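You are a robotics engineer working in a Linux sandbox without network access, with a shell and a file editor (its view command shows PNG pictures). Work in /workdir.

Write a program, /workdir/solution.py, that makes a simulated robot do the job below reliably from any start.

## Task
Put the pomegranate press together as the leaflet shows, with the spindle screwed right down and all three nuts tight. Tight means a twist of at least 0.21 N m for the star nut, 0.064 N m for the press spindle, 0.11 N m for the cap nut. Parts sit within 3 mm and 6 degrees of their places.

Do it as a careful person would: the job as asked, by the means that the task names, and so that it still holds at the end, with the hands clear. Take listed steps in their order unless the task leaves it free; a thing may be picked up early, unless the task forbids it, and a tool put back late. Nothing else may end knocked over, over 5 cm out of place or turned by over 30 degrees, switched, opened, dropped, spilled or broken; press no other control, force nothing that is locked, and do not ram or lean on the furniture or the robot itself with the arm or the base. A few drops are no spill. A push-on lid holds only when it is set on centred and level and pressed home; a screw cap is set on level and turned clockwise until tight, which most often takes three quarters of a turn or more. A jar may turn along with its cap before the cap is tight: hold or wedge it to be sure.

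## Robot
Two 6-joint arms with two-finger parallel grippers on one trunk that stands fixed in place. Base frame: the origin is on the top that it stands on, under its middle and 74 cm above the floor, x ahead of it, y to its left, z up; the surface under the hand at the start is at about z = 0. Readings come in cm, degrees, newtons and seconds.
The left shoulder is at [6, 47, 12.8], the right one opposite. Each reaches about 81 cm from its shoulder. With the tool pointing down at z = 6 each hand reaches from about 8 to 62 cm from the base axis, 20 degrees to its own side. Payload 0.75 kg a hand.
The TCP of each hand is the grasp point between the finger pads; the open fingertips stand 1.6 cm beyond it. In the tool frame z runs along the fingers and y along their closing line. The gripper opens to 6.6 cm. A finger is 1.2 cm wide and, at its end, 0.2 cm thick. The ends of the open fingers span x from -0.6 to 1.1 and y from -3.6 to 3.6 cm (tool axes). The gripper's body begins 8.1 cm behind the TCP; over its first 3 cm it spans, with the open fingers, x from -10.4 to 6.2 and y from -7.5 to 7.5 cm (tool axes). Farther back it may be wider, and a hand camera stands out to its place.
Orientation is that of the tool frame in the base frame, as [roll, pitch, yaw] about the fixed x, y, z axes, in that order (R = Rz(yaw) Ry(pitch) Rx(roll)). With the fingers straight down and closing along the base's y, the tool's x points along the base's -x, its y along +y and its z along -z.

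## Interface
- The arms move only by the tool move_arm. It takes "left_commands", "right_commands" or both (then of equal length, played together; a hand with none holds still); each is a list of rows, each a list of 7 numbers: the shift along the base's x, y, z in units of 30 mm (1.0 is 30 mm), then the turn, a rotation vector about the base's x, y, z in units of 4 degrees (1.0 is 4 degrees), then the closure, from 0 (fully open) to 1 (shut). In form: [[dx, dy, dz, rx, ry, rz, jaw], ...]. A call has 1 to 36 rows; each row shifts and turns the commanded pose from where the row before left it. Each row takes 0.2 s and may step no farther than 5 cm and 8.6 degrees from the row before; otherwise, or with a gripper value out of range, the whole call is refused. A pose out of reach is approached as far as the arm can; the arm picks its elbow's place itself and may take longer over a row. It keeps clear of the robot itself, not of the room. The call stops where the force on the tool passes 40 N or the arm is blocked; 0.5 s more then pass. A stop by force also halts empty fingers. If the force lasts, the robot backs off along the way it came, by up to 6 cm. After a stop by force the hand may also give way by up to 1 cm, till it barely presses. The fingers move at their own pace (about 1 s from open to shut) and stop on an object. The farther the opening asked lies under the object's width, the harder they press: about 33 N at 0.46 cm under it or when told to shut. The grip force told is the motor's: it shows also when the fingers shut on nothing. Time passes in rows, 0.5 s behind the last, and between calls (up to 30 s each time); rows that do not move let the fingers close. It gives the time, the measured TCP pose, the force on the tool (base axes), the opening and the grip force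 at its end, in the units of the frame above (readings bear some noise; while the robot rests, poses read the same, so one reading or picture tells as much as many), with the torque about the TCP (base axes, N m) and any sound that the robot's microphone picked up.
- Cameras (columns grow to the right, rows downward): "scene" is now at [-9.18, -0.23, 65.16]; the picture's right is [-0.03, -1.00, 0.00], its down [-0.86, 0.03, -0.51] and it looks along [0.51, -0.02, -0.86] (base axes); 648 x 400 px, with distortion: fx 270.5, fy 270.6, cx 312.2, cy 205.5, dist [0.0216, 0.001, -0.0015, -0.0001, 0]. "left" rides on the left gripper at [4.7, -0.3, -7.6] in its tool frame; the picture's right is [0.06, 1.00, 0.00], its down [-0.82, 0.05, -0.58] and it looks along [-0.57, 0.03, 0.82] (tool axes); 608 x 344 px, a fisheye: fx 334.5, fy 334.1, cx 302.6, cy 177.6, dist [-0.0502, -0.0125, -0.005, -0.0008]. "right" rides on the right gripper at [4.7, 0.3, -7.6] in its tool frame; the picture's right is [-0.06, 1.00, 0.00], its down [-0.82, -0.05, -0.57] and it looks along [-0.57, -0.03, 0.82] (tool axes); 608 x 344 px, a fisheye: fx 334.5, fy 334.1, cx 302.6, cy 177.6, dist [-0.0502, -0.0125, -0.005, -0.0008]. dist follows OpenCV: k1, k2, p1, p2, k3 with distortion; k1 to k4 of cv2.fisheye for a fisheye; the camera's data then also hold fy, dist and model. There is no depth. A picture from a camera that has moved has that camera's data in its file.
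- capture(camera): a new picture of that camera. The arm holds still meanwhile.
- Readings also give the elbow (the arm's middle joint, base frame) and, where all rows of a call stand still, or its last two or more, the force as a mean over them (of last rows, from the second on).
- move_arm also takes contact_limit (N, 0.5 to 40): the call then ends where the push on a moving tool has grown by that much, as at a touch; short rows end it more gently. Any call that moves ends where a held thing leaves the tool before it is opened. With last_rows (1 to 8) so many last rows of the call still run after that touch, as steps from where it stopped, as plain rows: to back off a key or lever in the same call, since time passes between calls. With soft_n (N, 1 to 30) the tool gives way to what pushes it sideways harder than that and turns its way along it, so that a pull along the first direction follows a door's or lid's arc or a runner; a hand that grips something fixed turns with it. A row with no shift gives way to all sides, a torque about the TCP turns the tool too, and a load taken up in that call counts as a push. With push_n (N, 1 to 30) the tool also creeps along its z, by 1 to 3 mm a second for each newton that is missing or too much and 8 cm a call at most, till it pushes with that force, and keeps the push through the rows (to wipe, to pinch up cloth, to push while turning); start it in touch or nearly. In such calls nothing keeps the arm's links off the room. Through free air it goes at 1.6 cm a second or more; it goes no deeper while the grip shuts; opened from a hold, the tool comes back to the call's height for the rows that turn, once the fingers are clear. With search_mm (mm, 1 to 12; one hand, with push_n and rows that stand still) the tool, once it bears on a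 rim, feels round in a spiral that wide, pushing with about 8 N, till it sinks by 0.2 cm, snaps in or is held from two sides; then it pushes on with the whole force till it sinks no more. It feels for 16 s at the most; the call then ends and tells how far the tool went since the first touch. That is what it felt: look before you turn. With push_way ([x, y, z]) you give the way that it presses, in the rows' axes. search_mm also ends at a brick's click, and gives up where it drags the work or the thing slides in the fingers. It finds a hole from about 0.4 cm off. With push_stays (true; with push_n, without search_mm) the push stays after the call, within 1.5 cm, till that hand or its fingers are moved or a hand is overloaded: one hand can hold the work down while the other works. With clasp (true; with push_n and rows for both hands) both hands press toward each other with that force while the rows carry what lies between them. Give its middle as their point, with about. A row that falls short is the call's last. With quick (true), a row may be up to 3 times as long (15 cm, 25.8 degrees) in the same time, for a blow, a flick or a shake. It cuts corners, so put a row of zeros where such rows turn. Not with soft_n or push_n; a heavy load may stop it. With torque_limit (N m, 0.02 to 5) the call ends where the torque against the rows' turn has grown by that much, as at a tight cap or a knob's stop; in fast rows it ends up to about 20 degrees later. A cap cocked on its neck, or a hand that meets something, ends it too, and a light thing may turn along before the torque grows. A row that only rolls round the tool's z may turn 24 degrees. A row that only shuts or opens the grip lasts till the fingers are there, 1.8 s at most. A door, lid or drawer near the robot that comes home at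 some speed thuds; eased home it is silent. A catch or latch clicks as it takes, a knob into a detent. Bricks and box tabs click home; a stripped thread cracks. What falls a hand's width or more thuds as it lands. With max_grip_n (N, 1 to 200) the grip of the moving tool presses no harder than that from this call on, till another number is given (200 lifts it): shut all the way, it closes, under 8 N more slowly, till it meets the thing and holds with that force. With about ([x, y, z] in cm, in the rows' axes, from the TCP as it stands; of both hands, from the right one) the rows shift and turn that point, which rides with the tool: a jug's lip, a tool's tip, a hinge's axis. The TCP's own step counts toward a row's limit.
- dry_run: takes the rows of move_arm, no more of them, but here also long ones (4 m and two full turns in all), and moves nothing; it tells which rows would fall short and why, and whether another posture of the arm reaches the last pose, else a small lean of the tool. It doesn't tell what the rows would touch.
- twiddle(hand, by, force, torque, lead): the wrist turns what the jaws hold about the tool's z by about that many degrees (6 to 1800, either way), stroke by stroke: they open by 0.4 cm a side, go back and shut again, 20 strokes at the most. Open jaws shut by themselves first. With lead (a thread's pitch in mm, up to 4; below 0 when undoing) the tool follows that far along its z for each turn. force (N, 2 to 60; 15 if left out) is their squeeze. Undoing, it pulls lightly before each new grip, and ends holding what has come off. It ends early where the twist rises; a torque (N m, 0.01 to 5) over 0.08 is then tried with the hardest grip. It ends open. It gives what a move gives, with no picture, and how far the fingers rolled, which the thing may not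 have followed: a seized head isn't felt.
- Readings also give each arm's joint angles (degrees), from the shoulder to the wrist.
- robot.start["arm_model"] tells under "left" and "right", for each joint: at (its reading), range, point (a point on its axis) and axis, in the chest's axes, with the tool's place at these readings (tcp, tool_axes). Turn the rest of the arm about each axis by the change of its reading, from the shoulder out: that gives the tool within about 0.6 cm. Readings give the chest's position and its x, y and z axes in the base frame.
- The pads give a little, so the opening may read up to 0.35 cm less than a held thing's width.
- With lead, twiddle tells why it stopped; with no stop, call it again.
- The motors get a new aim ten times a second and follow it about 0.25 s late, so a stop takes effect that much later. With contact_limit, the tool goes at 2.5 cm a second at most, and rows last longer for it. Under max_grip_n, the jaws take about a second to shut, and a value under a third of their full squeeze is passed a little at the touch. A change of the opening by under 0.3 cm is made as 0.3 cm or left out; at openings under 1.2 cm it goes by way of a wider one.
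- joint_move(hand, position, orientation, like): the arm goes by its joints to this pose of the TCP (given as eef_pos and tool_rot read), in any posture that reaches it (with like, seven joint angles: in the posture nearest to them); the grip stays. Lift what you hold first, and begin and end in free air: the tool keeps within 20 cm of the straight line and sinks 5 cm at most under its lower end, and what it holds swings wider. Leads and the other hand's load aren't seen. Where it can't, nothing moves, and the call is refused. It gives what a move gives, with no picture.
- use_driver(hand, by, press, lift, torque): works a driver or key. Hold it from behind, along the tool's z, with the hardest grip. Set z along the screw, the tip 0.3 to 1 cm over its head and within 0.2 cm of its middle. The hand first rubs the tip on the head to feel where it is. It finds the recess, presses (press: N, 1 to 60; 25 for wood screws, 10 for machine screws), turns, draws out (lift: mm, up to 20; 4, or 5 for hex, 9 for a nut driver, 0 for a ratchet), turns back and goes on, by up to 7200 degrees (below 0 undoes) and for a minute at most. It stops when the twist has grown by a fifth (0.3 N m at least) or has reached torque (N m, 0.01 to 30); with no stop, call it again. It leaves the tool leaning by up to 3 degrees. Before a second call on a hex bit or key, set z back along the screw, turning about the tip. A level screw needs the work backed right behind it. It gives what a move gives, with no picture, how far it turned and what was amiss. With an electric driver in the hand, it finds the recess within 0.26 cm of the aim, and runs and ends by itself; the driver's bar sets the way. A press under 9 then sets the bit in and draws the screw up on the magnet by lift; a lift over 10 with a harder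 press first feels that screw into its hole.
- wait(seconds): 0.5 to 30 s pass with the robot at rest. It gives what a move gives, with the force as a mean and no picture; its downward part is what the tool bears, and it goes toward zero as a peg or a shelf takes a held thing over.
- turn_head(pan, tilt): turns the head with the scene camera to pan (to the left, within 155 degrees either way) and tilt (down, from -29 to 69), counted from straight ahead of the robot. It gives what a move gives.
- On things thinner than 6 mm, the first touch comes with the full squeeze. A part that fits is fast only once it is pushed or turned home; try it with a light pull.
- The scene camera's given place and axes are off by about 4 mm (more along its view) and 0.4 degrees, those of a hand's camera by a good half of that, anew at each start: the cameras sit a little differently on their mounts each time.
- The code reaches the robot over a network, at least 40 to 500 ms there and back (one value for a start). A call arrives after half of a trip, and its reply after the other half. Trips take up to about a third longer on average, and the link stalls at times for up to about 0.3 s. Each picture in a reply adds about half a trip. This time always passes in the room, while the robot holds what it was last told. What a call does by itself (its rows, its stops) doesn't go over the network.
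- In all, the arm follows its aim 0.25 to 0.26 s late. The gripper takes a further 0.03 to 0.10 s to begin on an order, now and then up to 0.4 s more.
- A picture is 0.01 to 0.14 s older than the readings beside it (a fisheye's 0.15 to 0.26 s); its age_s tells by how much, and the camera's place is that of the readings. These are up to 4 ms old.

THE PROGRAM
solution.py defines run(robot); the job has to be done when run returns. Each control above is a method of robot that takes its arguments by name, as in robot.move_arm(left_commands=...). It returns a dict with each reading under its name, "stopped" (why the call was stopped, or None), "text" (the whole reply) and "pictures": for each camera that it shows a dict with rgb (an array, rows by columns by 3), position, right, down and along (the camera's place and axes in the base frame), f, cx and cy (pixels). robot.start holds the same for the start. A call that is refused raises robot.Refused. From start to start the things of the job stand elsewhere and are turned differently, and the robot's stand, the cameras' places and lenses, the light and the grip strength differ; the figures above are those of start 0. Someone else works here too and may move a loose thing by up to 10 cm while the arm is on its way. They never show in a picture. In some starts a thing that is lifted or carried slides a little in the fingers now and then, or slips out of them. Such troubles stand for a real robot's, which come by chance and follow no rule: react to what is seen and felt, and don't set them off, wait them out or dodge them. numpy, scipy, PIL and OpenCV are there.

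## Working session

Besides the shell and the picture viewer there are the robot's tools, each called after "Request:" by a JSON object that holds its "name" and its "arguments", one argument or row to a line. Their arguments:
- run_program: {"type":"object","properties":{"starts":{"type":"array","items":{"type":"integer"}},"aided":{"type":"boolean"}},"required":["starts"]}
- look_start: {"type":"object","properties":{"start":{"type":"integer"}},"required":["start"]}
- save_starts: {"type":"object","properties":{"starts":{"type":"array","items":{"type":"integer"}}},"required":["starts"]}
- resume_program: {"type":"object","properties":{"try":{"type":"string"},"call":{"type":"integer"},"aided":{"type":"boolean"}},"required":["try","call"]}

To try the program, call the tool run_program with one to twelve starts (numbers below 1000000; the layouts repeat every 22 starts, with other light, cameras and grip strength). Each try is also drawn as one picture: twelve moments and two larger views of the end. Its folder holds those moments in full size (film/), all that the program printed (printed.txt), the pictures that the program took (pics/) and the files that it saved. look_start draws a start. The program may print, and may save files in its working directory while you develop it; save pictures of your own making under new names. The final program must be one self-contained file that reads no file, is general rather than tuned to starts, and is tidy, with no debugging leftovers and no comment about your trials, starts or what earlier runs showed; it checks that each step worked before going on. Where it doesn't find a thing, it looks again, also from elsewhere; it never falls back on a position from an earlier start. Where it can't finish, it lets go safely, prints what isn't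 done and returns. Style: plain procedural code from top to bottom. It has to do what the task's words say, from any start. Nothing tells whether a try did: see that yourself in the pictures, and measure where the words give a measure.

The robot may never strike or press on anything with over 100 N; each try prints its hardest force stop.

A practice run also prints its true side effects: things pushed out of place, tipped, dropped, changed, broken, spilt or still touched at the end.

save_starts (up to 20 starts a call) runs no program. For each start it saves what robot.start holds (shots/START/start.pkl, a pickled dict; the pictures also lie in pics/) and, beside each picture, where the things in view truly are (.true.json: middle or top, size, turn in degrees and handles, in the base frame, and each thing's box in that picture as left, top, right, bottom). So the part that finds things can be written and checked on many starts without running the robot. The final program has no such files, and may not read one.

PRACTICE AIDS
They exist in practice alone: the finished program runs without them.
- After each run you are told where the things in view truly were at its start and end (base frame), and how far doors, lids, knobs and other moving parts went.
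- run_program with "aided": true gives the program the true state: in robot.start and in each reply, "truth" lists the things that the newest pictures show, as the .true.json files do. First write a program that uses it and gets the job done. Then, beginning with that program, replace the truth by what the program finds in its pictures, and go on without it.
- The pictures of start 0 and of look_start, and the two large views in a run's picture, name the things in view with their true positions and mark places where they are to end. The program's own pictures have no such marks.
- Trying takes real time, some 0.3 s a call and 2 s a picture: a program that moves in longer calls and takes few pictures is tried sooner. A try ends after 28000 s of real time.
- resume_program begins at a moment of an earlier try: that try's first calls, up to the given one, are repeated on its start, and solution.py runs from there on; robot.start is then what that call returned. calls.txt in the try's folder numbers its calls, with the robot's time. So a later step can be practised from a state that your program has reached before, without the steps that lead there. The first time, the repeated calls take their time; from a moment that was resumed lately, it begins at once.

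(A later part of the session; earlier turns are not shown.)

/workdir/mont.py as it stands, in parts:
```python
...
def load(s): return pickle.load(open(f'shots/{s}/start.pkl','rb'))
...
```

View /workdir/v/m0.png

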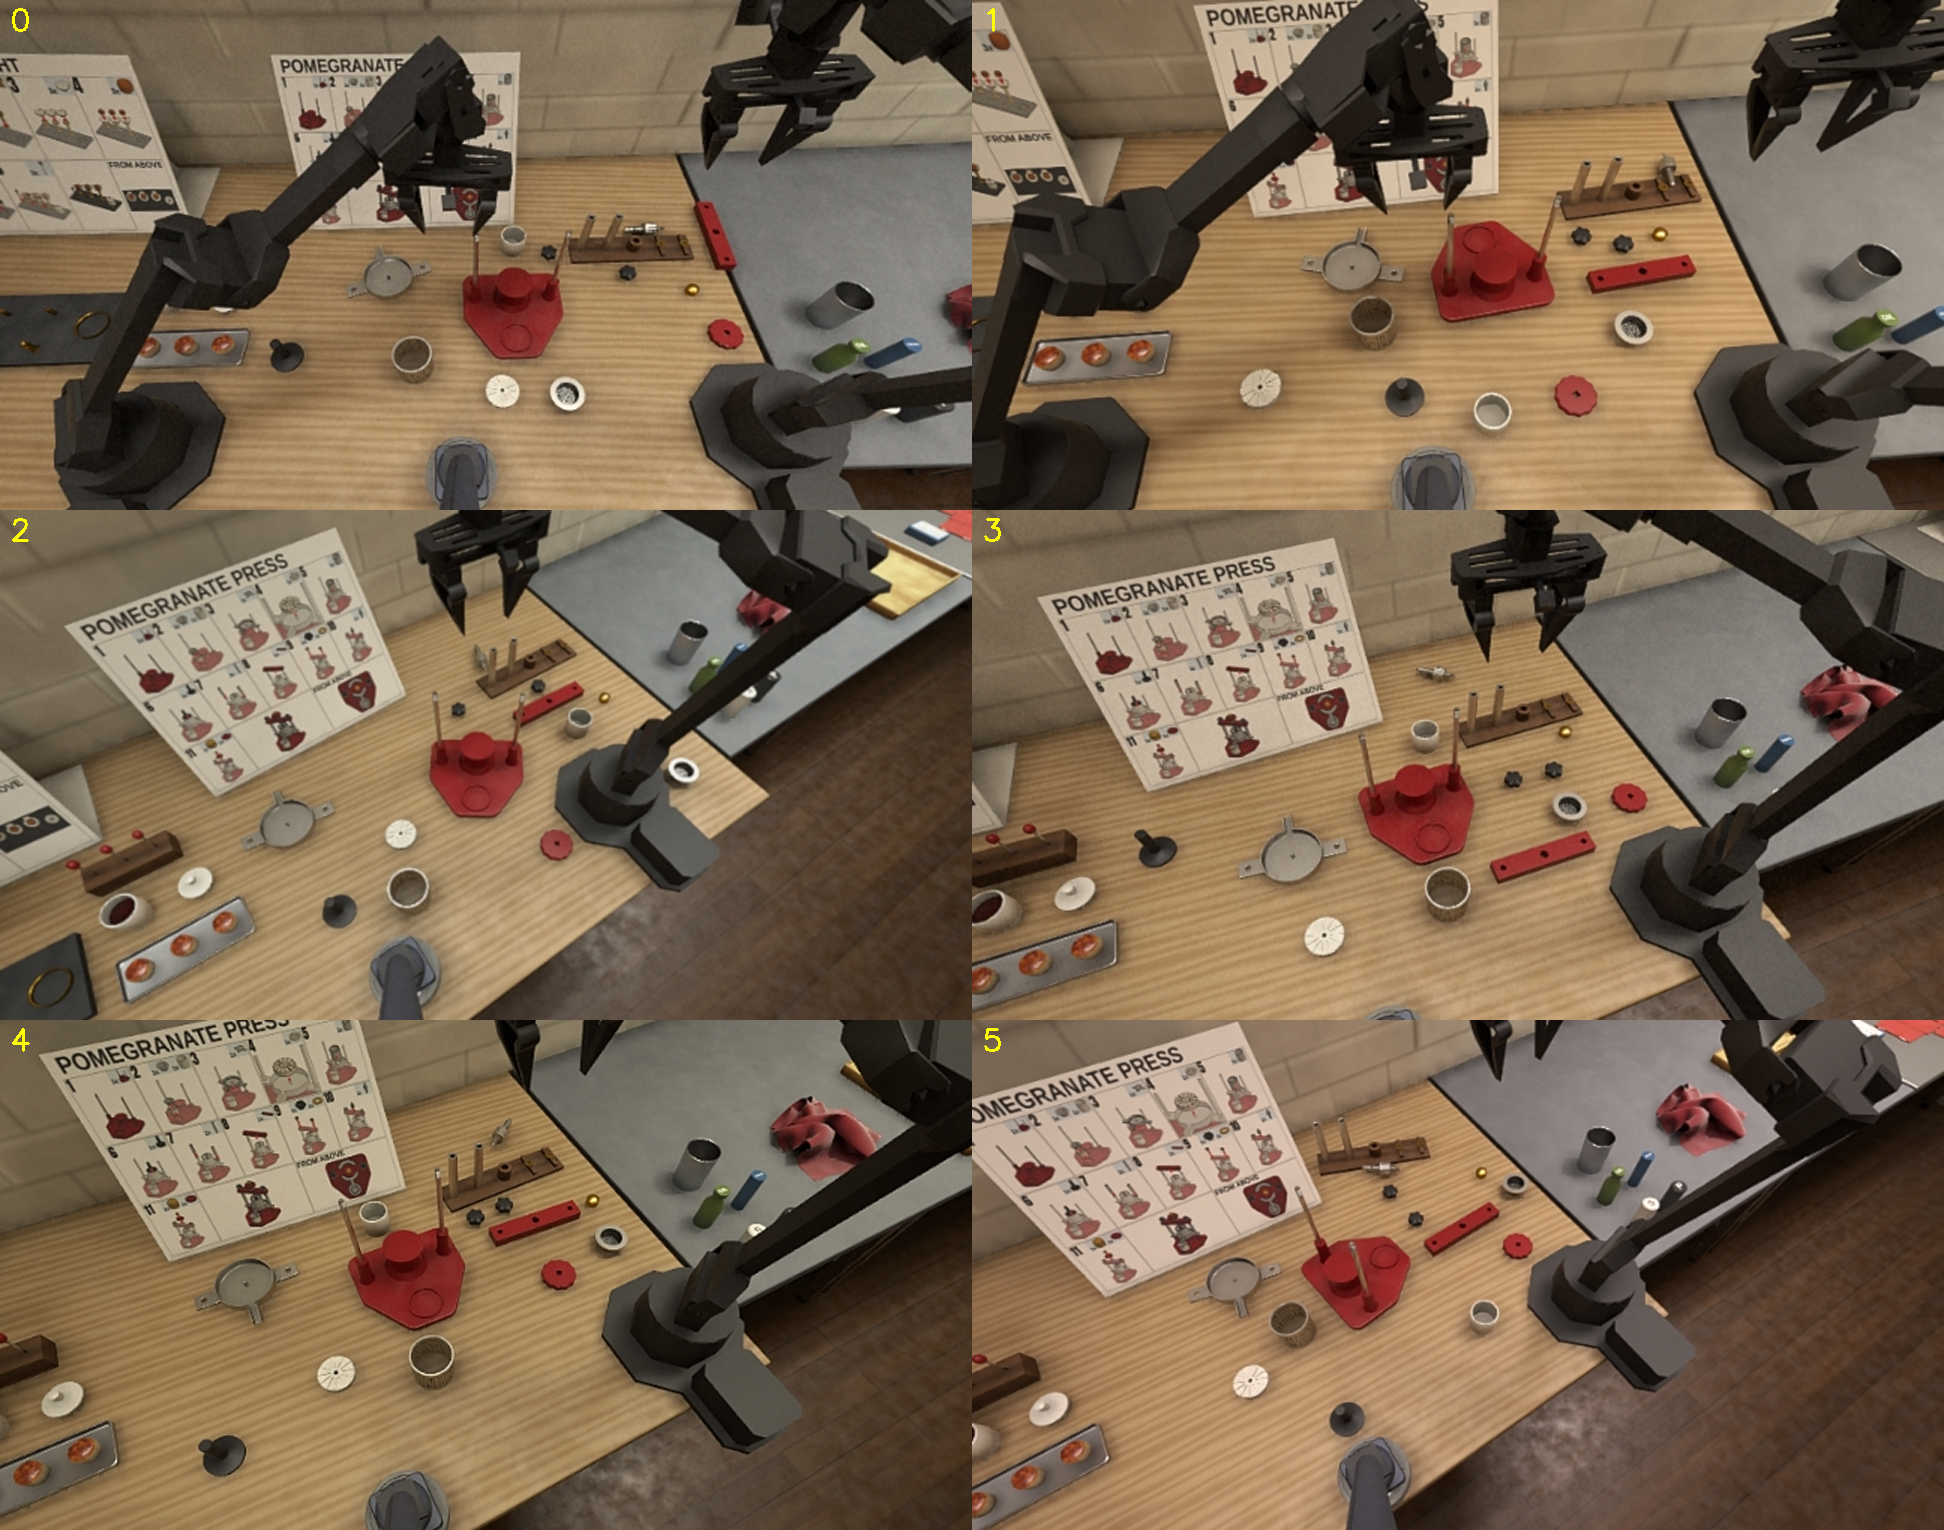

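View /workdir/v/m1.png

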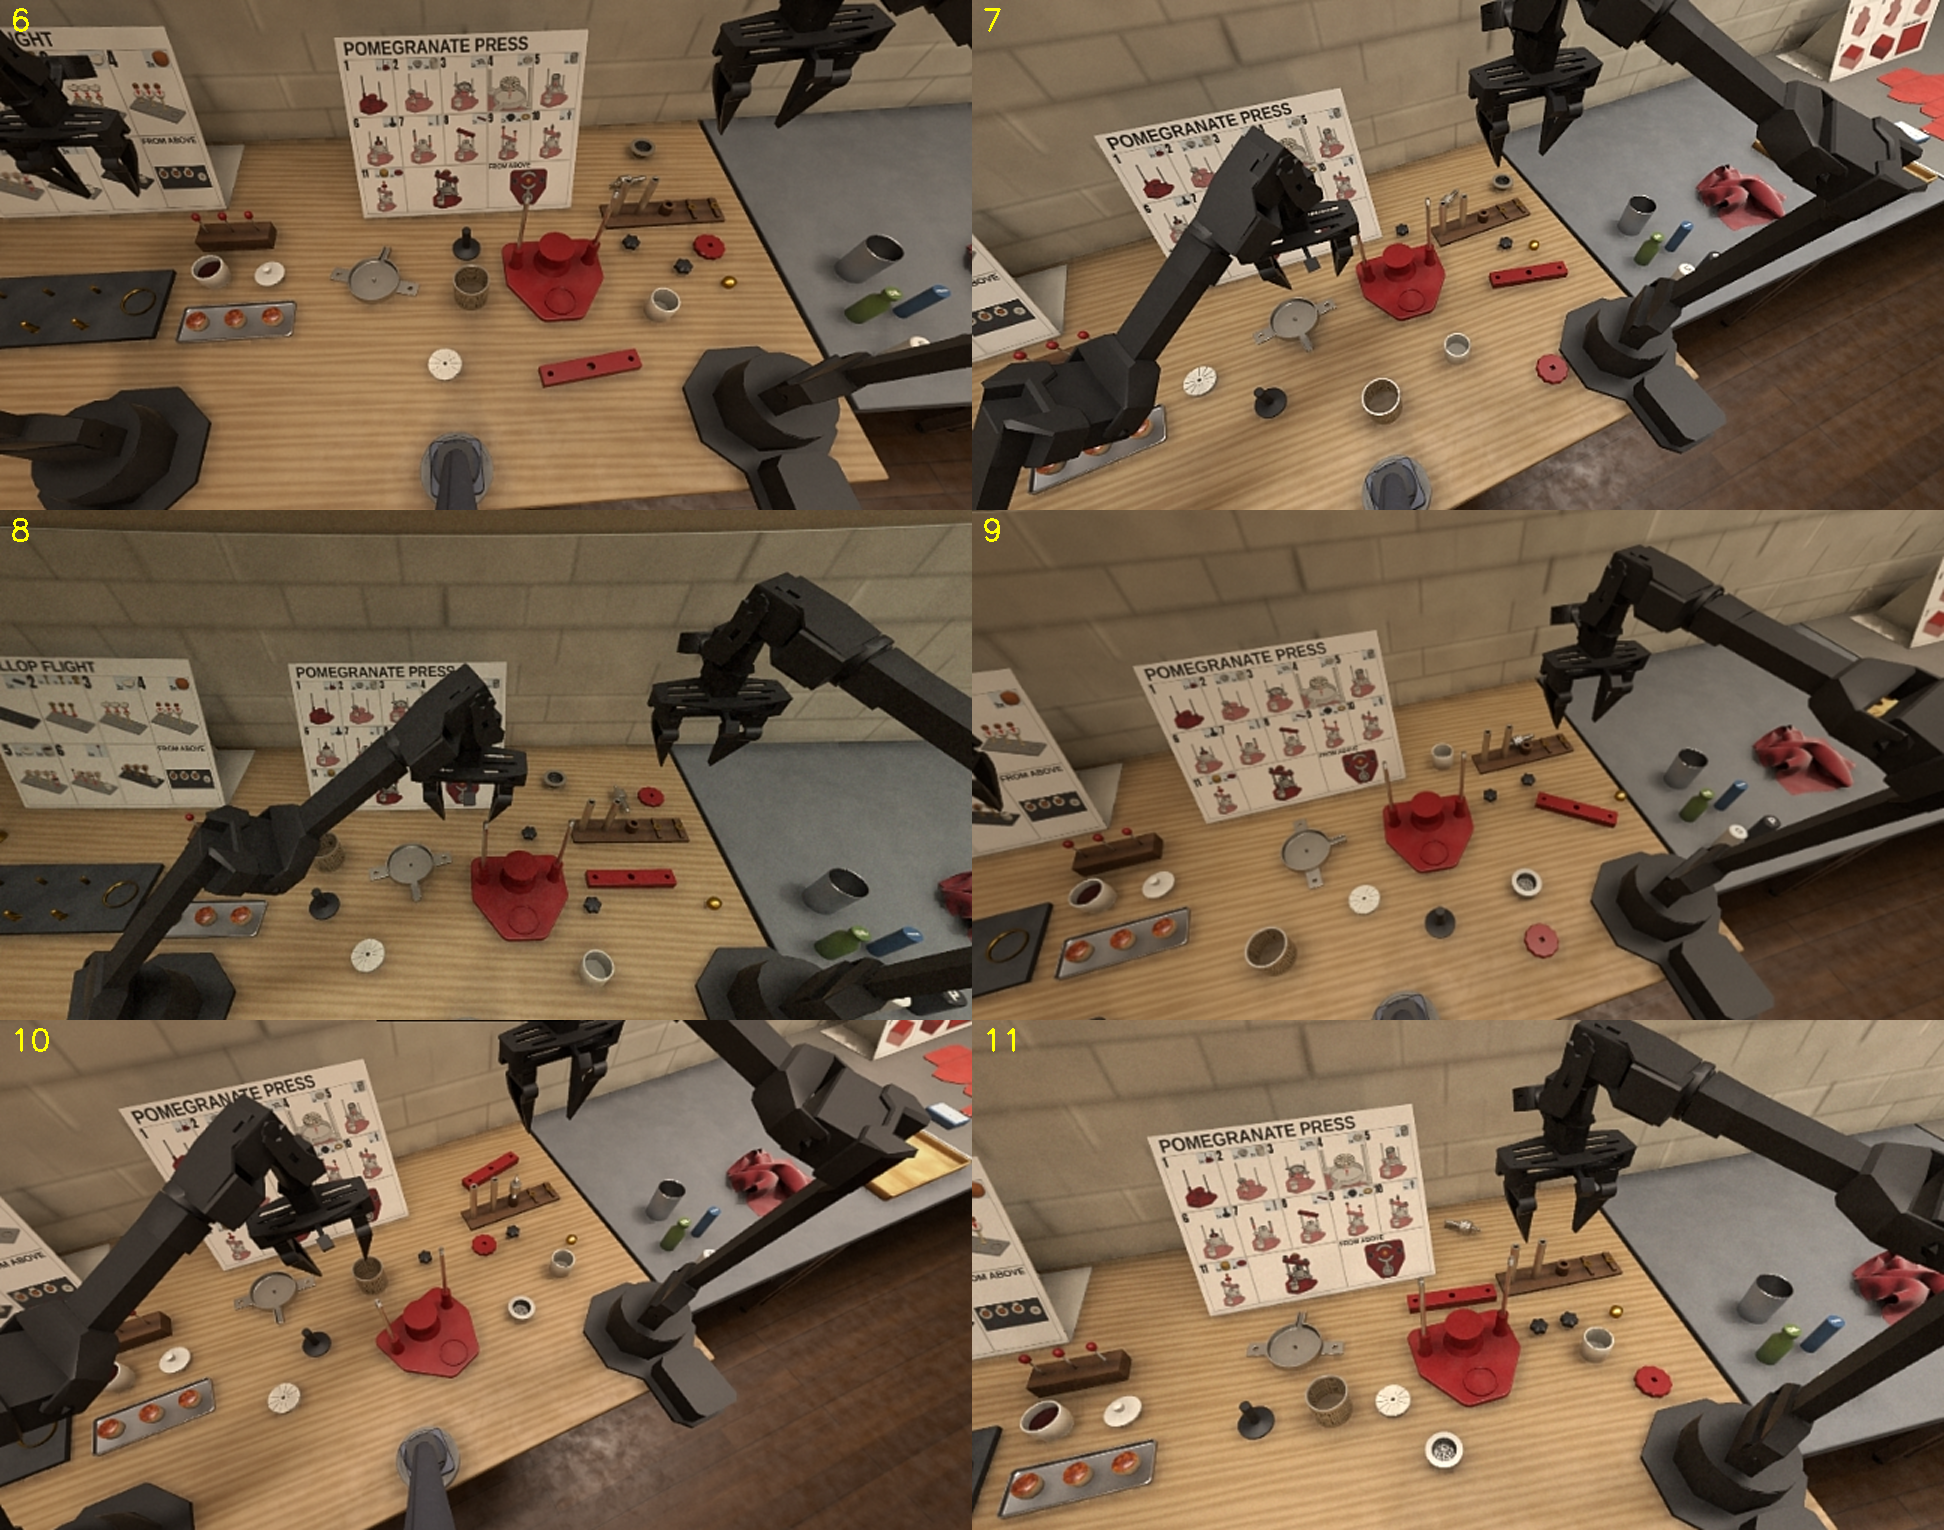

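View /workdir/v/m2.png

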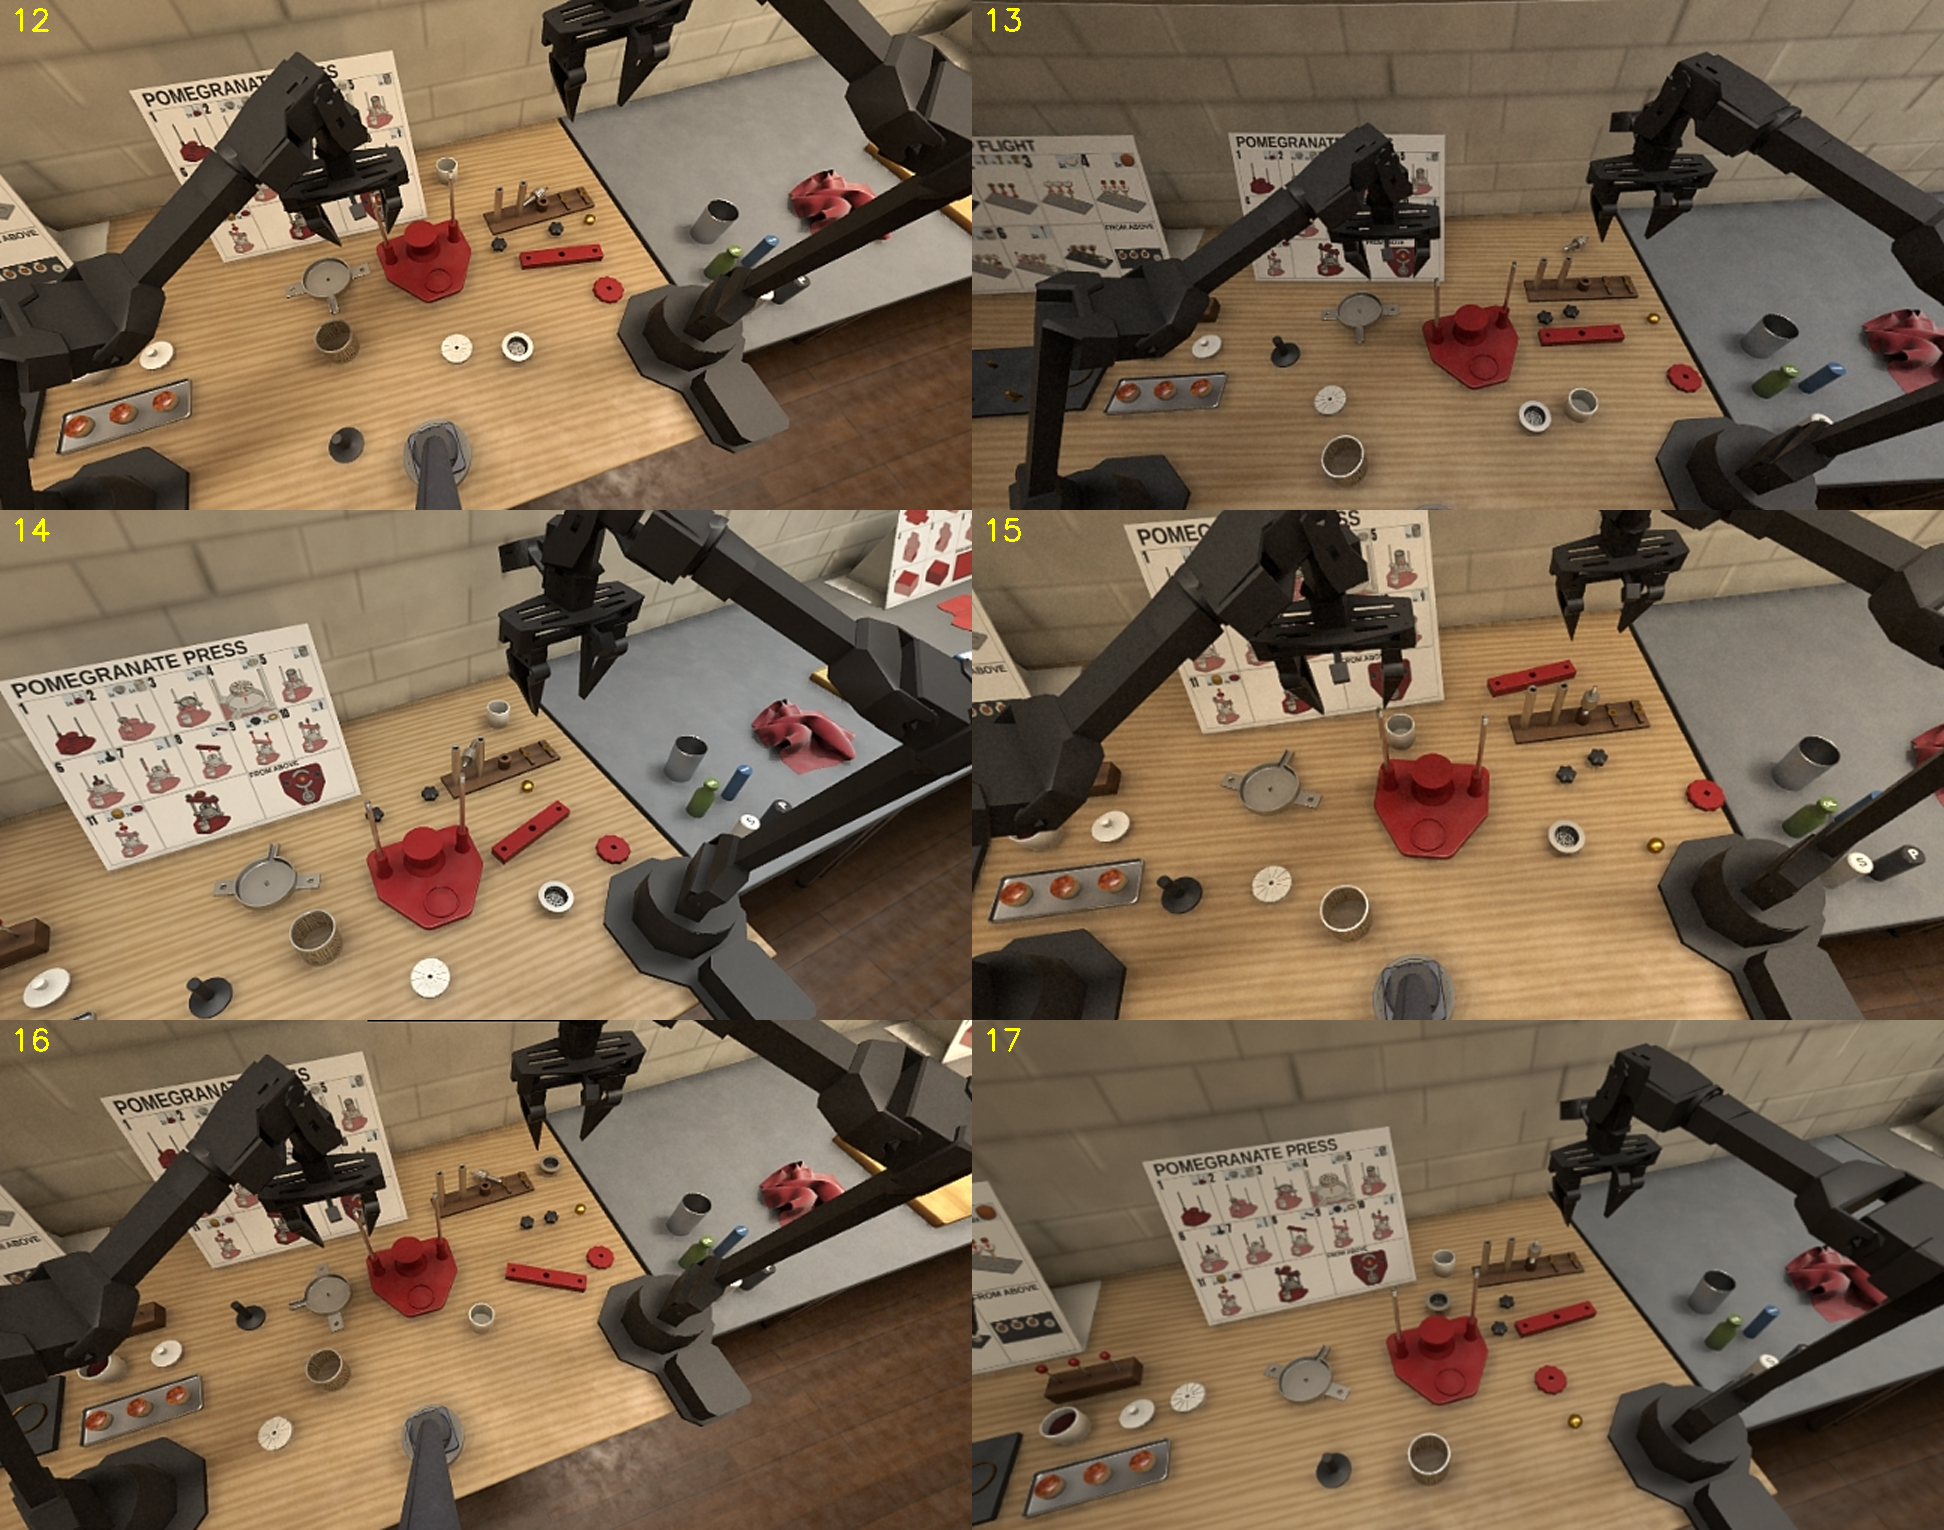

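View /workdir/v/m3.png

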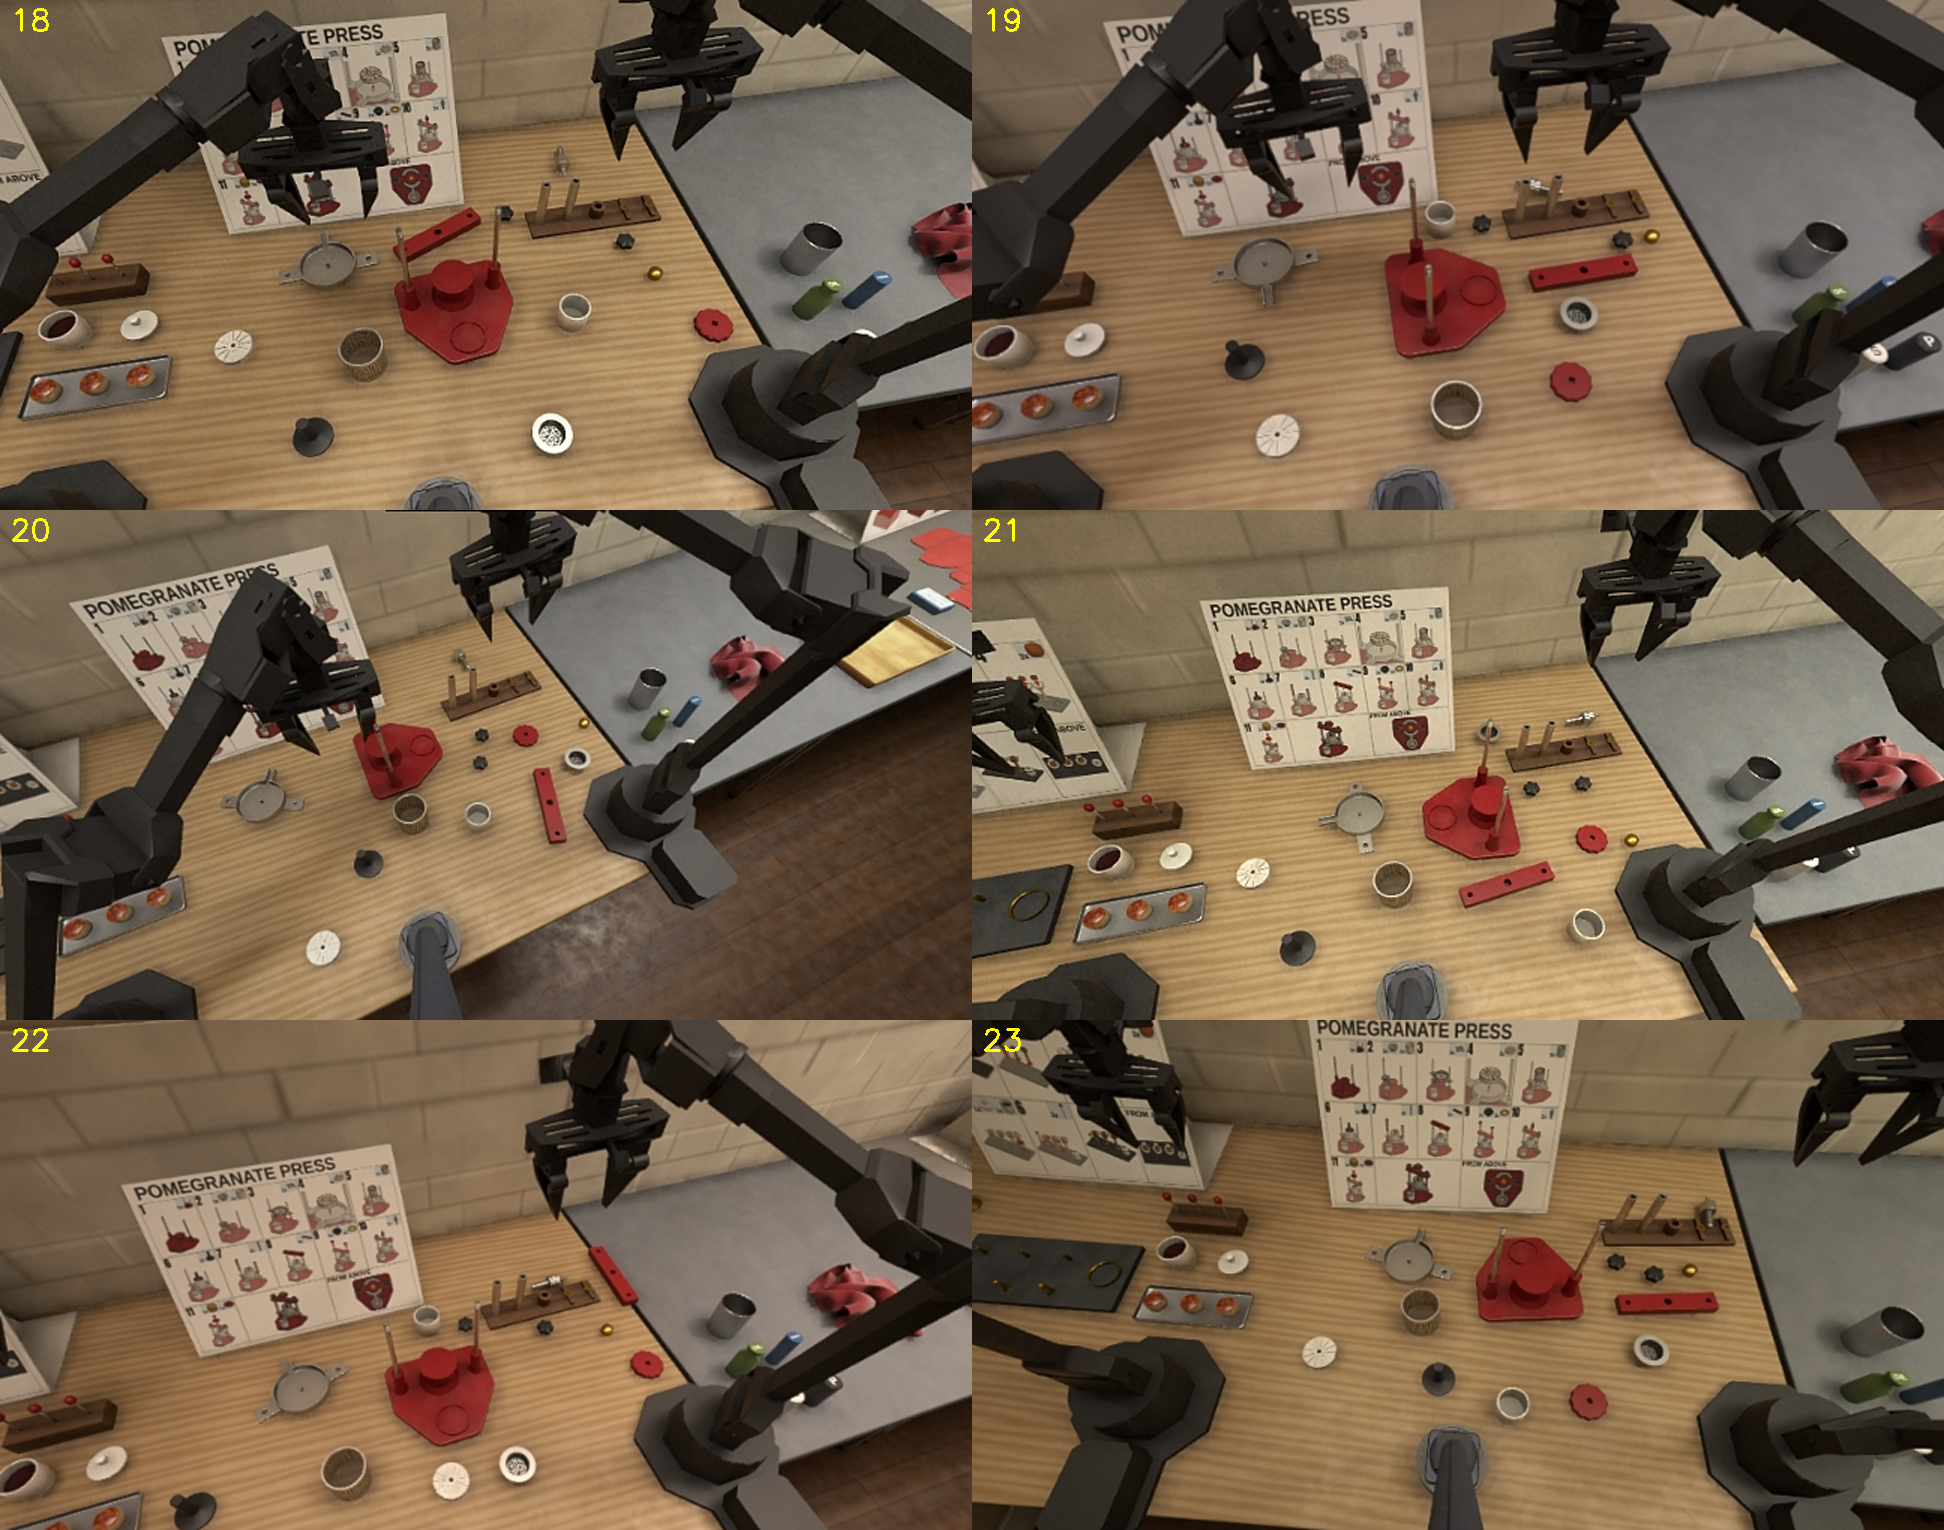

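```bash
cd /workdir; cat > tr.py <<'E'
import json,sys
def things(s):
    t={}
    for c in ('scene','left','right'):
        for o in json.load(open(f'shots/{s}/pics/000_{c}.true.json'))['things']:
            t[(o['name'],tuple(o['centre']))]=o
    return list(t.values())
if __name__=='__main__':
  for n in ['press spindle','press base']:
    print(n)
    for s in range(40):
        for o in things(s):
            if o['name']==n: print(s,o['centre'],o['yaw'],o['tilt'],o['foot_top_z'],end=' | ')
        if s%2: print()
E
python3 tr.py
```

```text
press spindle
0 [45.8, -38.2, 1.3] 1.0 90 [-0.3, 2.9] | 1 [50.5, -45.6, 1.4] 2.0 92 [-0.1, 2.8] | 
2 [49.2, -46.9, 1.3] -19.0 90 [0.0, 2.6] | 3 [63.5, -28.9, 1.3] 54.0 90 [0.0, 2.6] | 
4 [56.6, -45.1, 1.3] -55.0 90 [0.0, 2.6] | 5 [53.0, -31.6, 1.3] 144.0 90 [-0.3, 2.9] | 
6 [54.9, -39.5, 1.3] -81.0 90 [0.0, 2.6] | 7 [55.7, -35.4, 1.3] -59.0 90 [0.0, 2.6] | 
8 [49.9, -35.1, 1.3] -173.0 90 [0.0, 2.6] | 9 [50.7, -41.0, 2.1] -94.0 90 [0.8, 3.4] | 
10 [46.5, -40.0, 4.9] -90.0 0 [0.8, 9.0] | 11 [65.3, -25.8, 1.3] 54.0 90 [0.0, 2.6] | 
12 [44.6, -34.9, 2.1] 152.0 90 [0.8, 3.4] | 13 [60.7, -38.1, 1.3] 119.0 90 [0.0, 2.6] | 
14 [52.3, -35.4, 1.3] 46.0 90 [-0.6, 3.1] | 15 [41.4, -35.0, 4.9] -90.0 0 [0.8, 9.0] | 
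16 [52.9, -29.9, 1.3] -44.0 92 [-0.7, 3.3] | 17 [49.6, -40.7, 4.9] -96.0 0 [0.8, 9.0] | 
18 [61.0, -32.8, 1.3] -10.0 90 [0.0, 2.6] | 19 [47.6, -29.8, 1.3] -119.0 90 [0.0, 2.6] | 
20 [60.0, -32.7, 1.3] -177.0 90 [0.0, 2.6] | 21 [49.2, -46.8, 1.3] 93.0 90 [0.0, 2.6] | 
22 [45.8, -38.2, 1.3] 1.0 90 [-0.3, 2.9] | 23 [50.5, -45.6, 1.4] 2.0 92 [-0.1, 2.8] | 
24 [49.2, -46.9, 1.3] -19.0 90 [0.0, 2.6] | 25 [63.5, -28.9, 1.3] 54.0 90 [0.0, 2.6] | 
26 [56.6, -45.1, 1.3] -55.0 90 [0.0, 2.6] | 27 [53.0, -31.6, 1.3] 144.0 90 [-0.3, 2.9] | 
28 [54.9, -39.5, 1.3] -81.0 90 [0.0, 2.6] | 29 [55.7, -35.4, 1.3] -59.0 90 [0.0, 2.6] | 
30 [49.9, -35.1, 1.3] -173.0 90 [0.0, 2.6] | 31 [50.7, -41.0, 2.1] -94.0 90 [0.8, 3.4] | 
32 [46.4, -40.0, 4.9] -90.0 0 [0.8, 9.0] | 33 [65.3, -25.8, 1.3] 54.0 90 [0.0, 2.6] | 
34 [44.6, -34.9, 2.1] 152.0 90 [0.8, 3.4] | 35 [60.7, -38.1, 1.3] 119.0 90 [0.0, 2.6] | 
36 [52.3, -35.4, 1.3] 46.0 90 [-0.6, 3.1] | 37 [41.5, -35.0, 4.9] -90.0 0 [0.8, 9.0] | 
38 [52.9, -29.9, 1.3] -44.0 92 [-0.7, 3.3] | 39 [49.6, -40.7, 4.9] -96.0 0 [0.8, 9.0] | 
press base
0 [27.1, -10.0, 9.5] -90.0 0 [0.0, 19.0] | 1 [33.1, -11.0, 9.5] 97.0 0 [0.0, 19.0] | 
2 [23.4, -28.4, 9.5] -125.0 0 [0.0, 19.0] | 3 [32.1, -15.0, 9.5] -90.0 0 [0.0, 19.0] | 
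4 [32.6, -15.2, 9.5] -92.0 0 [0.0, 19.0] | 5 [32.3, -15.6, 9.5] 8.0 0 [0.0, 19.0] | 
6 [32.1, -20.0, 9.5] -90.0 0 [0.0, 19.0] | 7 [37.0, -16.0, 9.5] -96.0 0 [0.0, 19.0] | 
8 [26.2, -10.0, 9.5] -89.0 0 [0.0, 19.0] | 9 [32.8, -13.4, 9.5] -98.0 0 [0.0, 19.0] | 
10 [21.0, -9.5, 9.5] -67.0 0 [0.0, 19.0] | 11 [32.8, -17.7, 9.5] -87.0 0 [0.0, 19.0] | 
12 [35.9, -8.5, 9.5] -85.0 0 [0.0, 19.0] | 13 [33.2, -10.1, 9.5] -78.0 0 [0.0, 19.0] | 
14 [29.3, -16.6, 9.5] -95.0 0 [0.0, 19.0] | 15 [27.9, -6.2, 9.5] -103.0 0 [0.0, 19.0] | 
16 [32.0, -6.1, 9.5] -93.0 0 [0.0, 19.0] | 17 [32.1, -15.0, 9.5] -90.0 0 [0.0, 19.0] | 
18 [30.3, -7.0, 9.5] -83.0 0 [0.0, 19.0] | 19 [29.3, -9.9, 9.5] -1.0 0 [0.0, 19.0] | 
20 [39.1, -8.9, 9.5] -1.0 0 [0.0, 19.0] | 21 [29.5, -15.7, 9.5] 174.0 0 [0.0, 19.0] | 
22 [27.1, -10.0, 9.5] -90.0 0 [0.0, 19.0] | 23 [33.1, -11.0, 9.5] 97.0 0 [0.0, 19.0] | 
24 [23.4, -28.4, 9.5] -125.0 0 [0.0, 19.0] | 25 [32.1, -15.0, 9.5] -90.0 0 [0.0, 19.0] | 
26 [32.6, -15.2, 9.5] -92.0 0 [0.0, 19.0] | 27 [32.3, -15.6, 9.5] 8.0 0 [0.0, 19.0] | 
28 [32.1, -20.0, 9.5] -90.0 0 [0.0, 19.0] | 29 [37.0, -16.1, 9.5] -96.0 0 [0.0, 19.0] | 
30 [26.2, -10.1, 9.5] -89.0 0 [0.0, 19.0] | 31 [32.8, -13.4, 9.5] -98.0 0 [0.0, 19.0] | 
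32 [21.0, -9.5, 9.5] -67.0 0 [0.0, 19.0] | 33 [32.8, -17.7, 9.5] -87.0 0 [0.0, 19.0] | 
34 [35.9, -8.5, 9.5] -85.0 0 [0.0, 19.0] | 35 [33.2, -10.1, 9.5] -78.0 0 [0.0, 19.0] | 
36 [29.3, -16.6, 9.5] -95.0 0 [0.0, 19.0] | 37 [27.9, -6.2, 9.5] -103.0 0 [0.0, 19.0] | 
38 [32.0, -6.1, 9.5] -93.0 0 [0.0, 19.0] | 39 [32.1, -15.0, 9.5] -90.0 0 [0.0, 19.0] | 
```

```bash
cd /workdir; cat > solution.py <<'E'
import numpy as np, time, os, pickle
from scipy.spatial.transform import Rotation as Rot
def run(robot):
    print(os.getcwd(), os.listdir('.'), os.cpu_count(), [a for a in dir(robot) if not a.startswith('_')])
    s=robot.start
    print(s.keys()); print(s.get('truth'))
    def show(r,t0):
        print('---',round(time.time()-t0,2), r['stopped'], list(r.get('pictures',{}).keys()), list(r.keys()))
        print(r['text'])
    t=time.time(); r=robot.move_arm(right_commands=[[0,0,0,0,0,0,0]]); show(r,t)
    t=time.time(); r=robot.move_arm(right_commands=[[0,0,0,0,0,0,0]]); show(r,t)
    t=time.time(); r=robot.move_arm(right_commands=[[1,0,0,0,0,0,0]]); show(r,t)
    t=time.time(); r=robot.move_arm(right_commands=[[-1,0,0,0,0,0,0]]); show(r,t)
    t=time.time(); r=robot.wait(seconds=1); show(r,t)
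    t=time.time(); r=robot.capture(camera='right'); show(r,t)
    print(r.get('truth'))
    t=time.time(); r=robot.move_arm(left_commands=[[0,1.2,0.3,0,0,0,0]]*10); show(r,t)
    t=time.time(); r=robot.dry_run(right_commands=[[0,10,0,0,0,0,0],[10,0,0,0,0,0,0]]); show(r,t)
    t=time.time(); r=robot.turn_head(pan=0,tilt=45); show(r,t)
    t=time.time(); r=robot.joint_move(hand='right',position=[35,-30,30],orientation=[180,0,0]); show(r,t)
    t=time.time(); r=robot.capture(camera='right'); show(r,t)
E
```

```text
(no output)
```

Request:
{"name": "run_program", "arguments": {
  "starts": [0],
  "aided": true
}}

```text
start 0: the program ran to its end; ended at 13 s after 11 calls; force stops 0; side effects: none; picture: runs/004_start0/film.png
truly, at the start (base frame, cm): press base middle [27.1, -10.0, 9.5], turned -90.0 degrees; juice cup middle [42.8, -11.2, 2.0], turned 121.0 degrees; seed catcher middle [11.7, -17.1, 1.0], turned 45.0 degrees; juice pan middle [37.4, 13.6, 0.8], turned 110.0 degrees; drain disc middle [12.8, -6.9, 0.6], turned -10.0 degrees; press basket middle [17.8, 7.4, 2.8], turned 115.0 degrees; press plunger middle [20.3, 29.2, 2.9], turned 85.0 degrees; spacer tube middle [41.5, -24.5, 5.3], turned -90.0 degrees; spacer tube middle [41.5, -29.5, 5.3], turned -90.0 degrees; crossbar middle [44.0, -52.0, 0.9], turned -2.0 degrees; washer middle [41.5, -40.3, 1.7], turned -90.0 degrees; washer middle [41.5, -44.9, 1.7], turned -90.0 degrees; hand grip middle [21.9, -46.6, 0.6], turned -102.0 degrees; star nut middle [40.6, -18.2, 0.9], turned 133.0 degrees; star nut middle [35.2, -32.5, 0.9], turned 90.0 degrees; press spindle middle [45.8, -38.2, 1.3], turned 1.0 degrees
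truly, at the end (base frame, cm): press base middle [27.1, -10.0, 9.5], turned -90.0 degrees; juice cup middle [42.8, -11.2, 2.0], turned 121.0 degrees; seed catcher middle [11.7, -17.1, 1.0], turned 45.0 degrees; juice pan middle [37.4, 13.6, 0.8], turned 110.0 degrees; drain disc middle [12.8, -6.9, 0.6], turned -10.0 degrees; press basket middle [17.8, 7.4, 2.8], turned 115.0 degrees; press plunger middle [20.3, 29.2, 2.9], turned 85.0 degrees; spacer tube middle [41.5, -24.5, 5.3], turned -90.0 degrees; spacer tube middle [41.5, -29.5, 5.3], turned -90.0 degrees; crossbar middle [44.0, -52.0, 0.9], turned -2.0 degrees; washer middle [41.5, -40.3, 1.7], turned -90.0 degrees; washer middle [41.5, -44.9, 1.7], turned -90.0 degrees; hand grip middle [21.9, -46.6, 0.6], turned -102.0 degrees; star nut middle [40.6, -18.2, 0.9], turned 133.0 degrees; star nut middle [35.2, -32.5, 0.9], turned 90.0 degrees; press spindle middle [45.8, -38.2, 1.3], turned 1.0 degrees
 fall short', 'truth', 'pictures']
right hand would fall short: row 1, 2 (row 1: joint 5 at its end (1 is at the shoulder); short by 1.3 cm and 0.0 degrees; no clear posture reaches the last pose from here)
--- 0.65 None [] ['stopped', 'text', 'time', 'left_eef_pos', 'left_tool_rot', 'left_force', 'left_ft_torque', 'left_finger_gap', 'left_finger_force', 'left_joint angles', 'left_elbow', 'right_eef_pos', 'right_tool_rot', 'right_force', 'right_ft_torque', 'right_finger_gap', 'right_finger_force', 'right_joint angles', 'right_elbow', 'chest position', 'chest axes', 'head pan, tilt', 'truth', 'pictures']
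time: 9.4
left_eef_pos: [29.18, 35.66, 31.97]
left_tool_rot: [180.0, -0.6, 179.9]
left_force: [4.1, -2.3, 2.9]
left_ft_torque: [-0.03, -0.13, 0.02]
left_finger_gap: 6.59
left_finger_force: 0.0
left_joint angles: [25.8, -16.3, 0.0, 89.5, 0.3, 107.4, 25.8]
left_elbow: [3.59, 48.2, 43.3]
right_eef_pos: [32.51, -35.8, 30.01]
right_tool_rot: [-179.6, -1.0, -179.8]
right_force: [1.8, 0.4, 0.0]
right_ft_torque: [0.02, -0.13, -0.03]
right_finger_gap: 6.59
right_finger_force: 0.1
right_joint angles: [22.9, -11.5, 0.0, 88.8, 0.0, 103.8, 22.6]
right_elbow: [5.9, -46.99, 43.4]
chest position: [-0.0, 0.0, 12.78]
chest axes: [[1.0, 0.0, 0.0], [0.0, 1.0, 0.0], [0.0, 0.0, 1.0]]
head pan, tilt: [0.0, 45.0]
--- 1.64 None [] ['stopped', 'text', 'time', 'left_eef_pos', 'left_tool_rot', 'left_force', 'left_ft_torque', 'left_finger_gap', 'left_finger_force', 'left_joint angles', 'left_elbow', 'right_eef_pos', 'right_tool_rot', 'right_force', 'right_ft_torque', 'right_finger_gap', 'right_finger_force', 'right_joint angles', 'right_elbow', 'chest position', 'chest axes', 'head pan, tilt', 'truth', 'pictures']
time: 12.4
left_eef_pos: [29.15, 35.69, 31.96]
left_tool_rot: [180.0, -0.7, -180.0]
left_force: [3.7, -2.2, 2.4]
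left_ft_torque: [-0.02, -0.08, 0.04]
left_finger_gap: 6.59
left_finger_force: 0.1
left_joint angles: [25.8, -16.4, 0.0, 89.6, 0.3, 107.4, 25.8]
left_elbow: [3.49, 48.17, 43.31]
right_eef_pos: [34.82, -30.17, 29.58]
right_tool_rot: [179.4, 0.7, -0.3]
right_force: [-4.0, -3.3, -2.8]
right_ft_torque: [-0.03, 0.19, -0.01]
right_finger_gap: 6.59
right_finger_force: 0.0
right_joint angles: [30.4, -3.0, 0.0, 80.4, -0.2, 103.4, -149.5]
right_elbow: [9.8, -44.79, 43.08]
chest position: [-0.0, 0.0, 12.78]
chest axes: [[1.0, 0.0, 0.0], [0.0, 1.0, 0.0], [0.0, 0.0, 1.0]]
head pan, tilt: [0.0, 45.0]
--- 1.34 None ['right'] ['stopped', 'text', 'taken', 'truth', 'pictures']
taken
```

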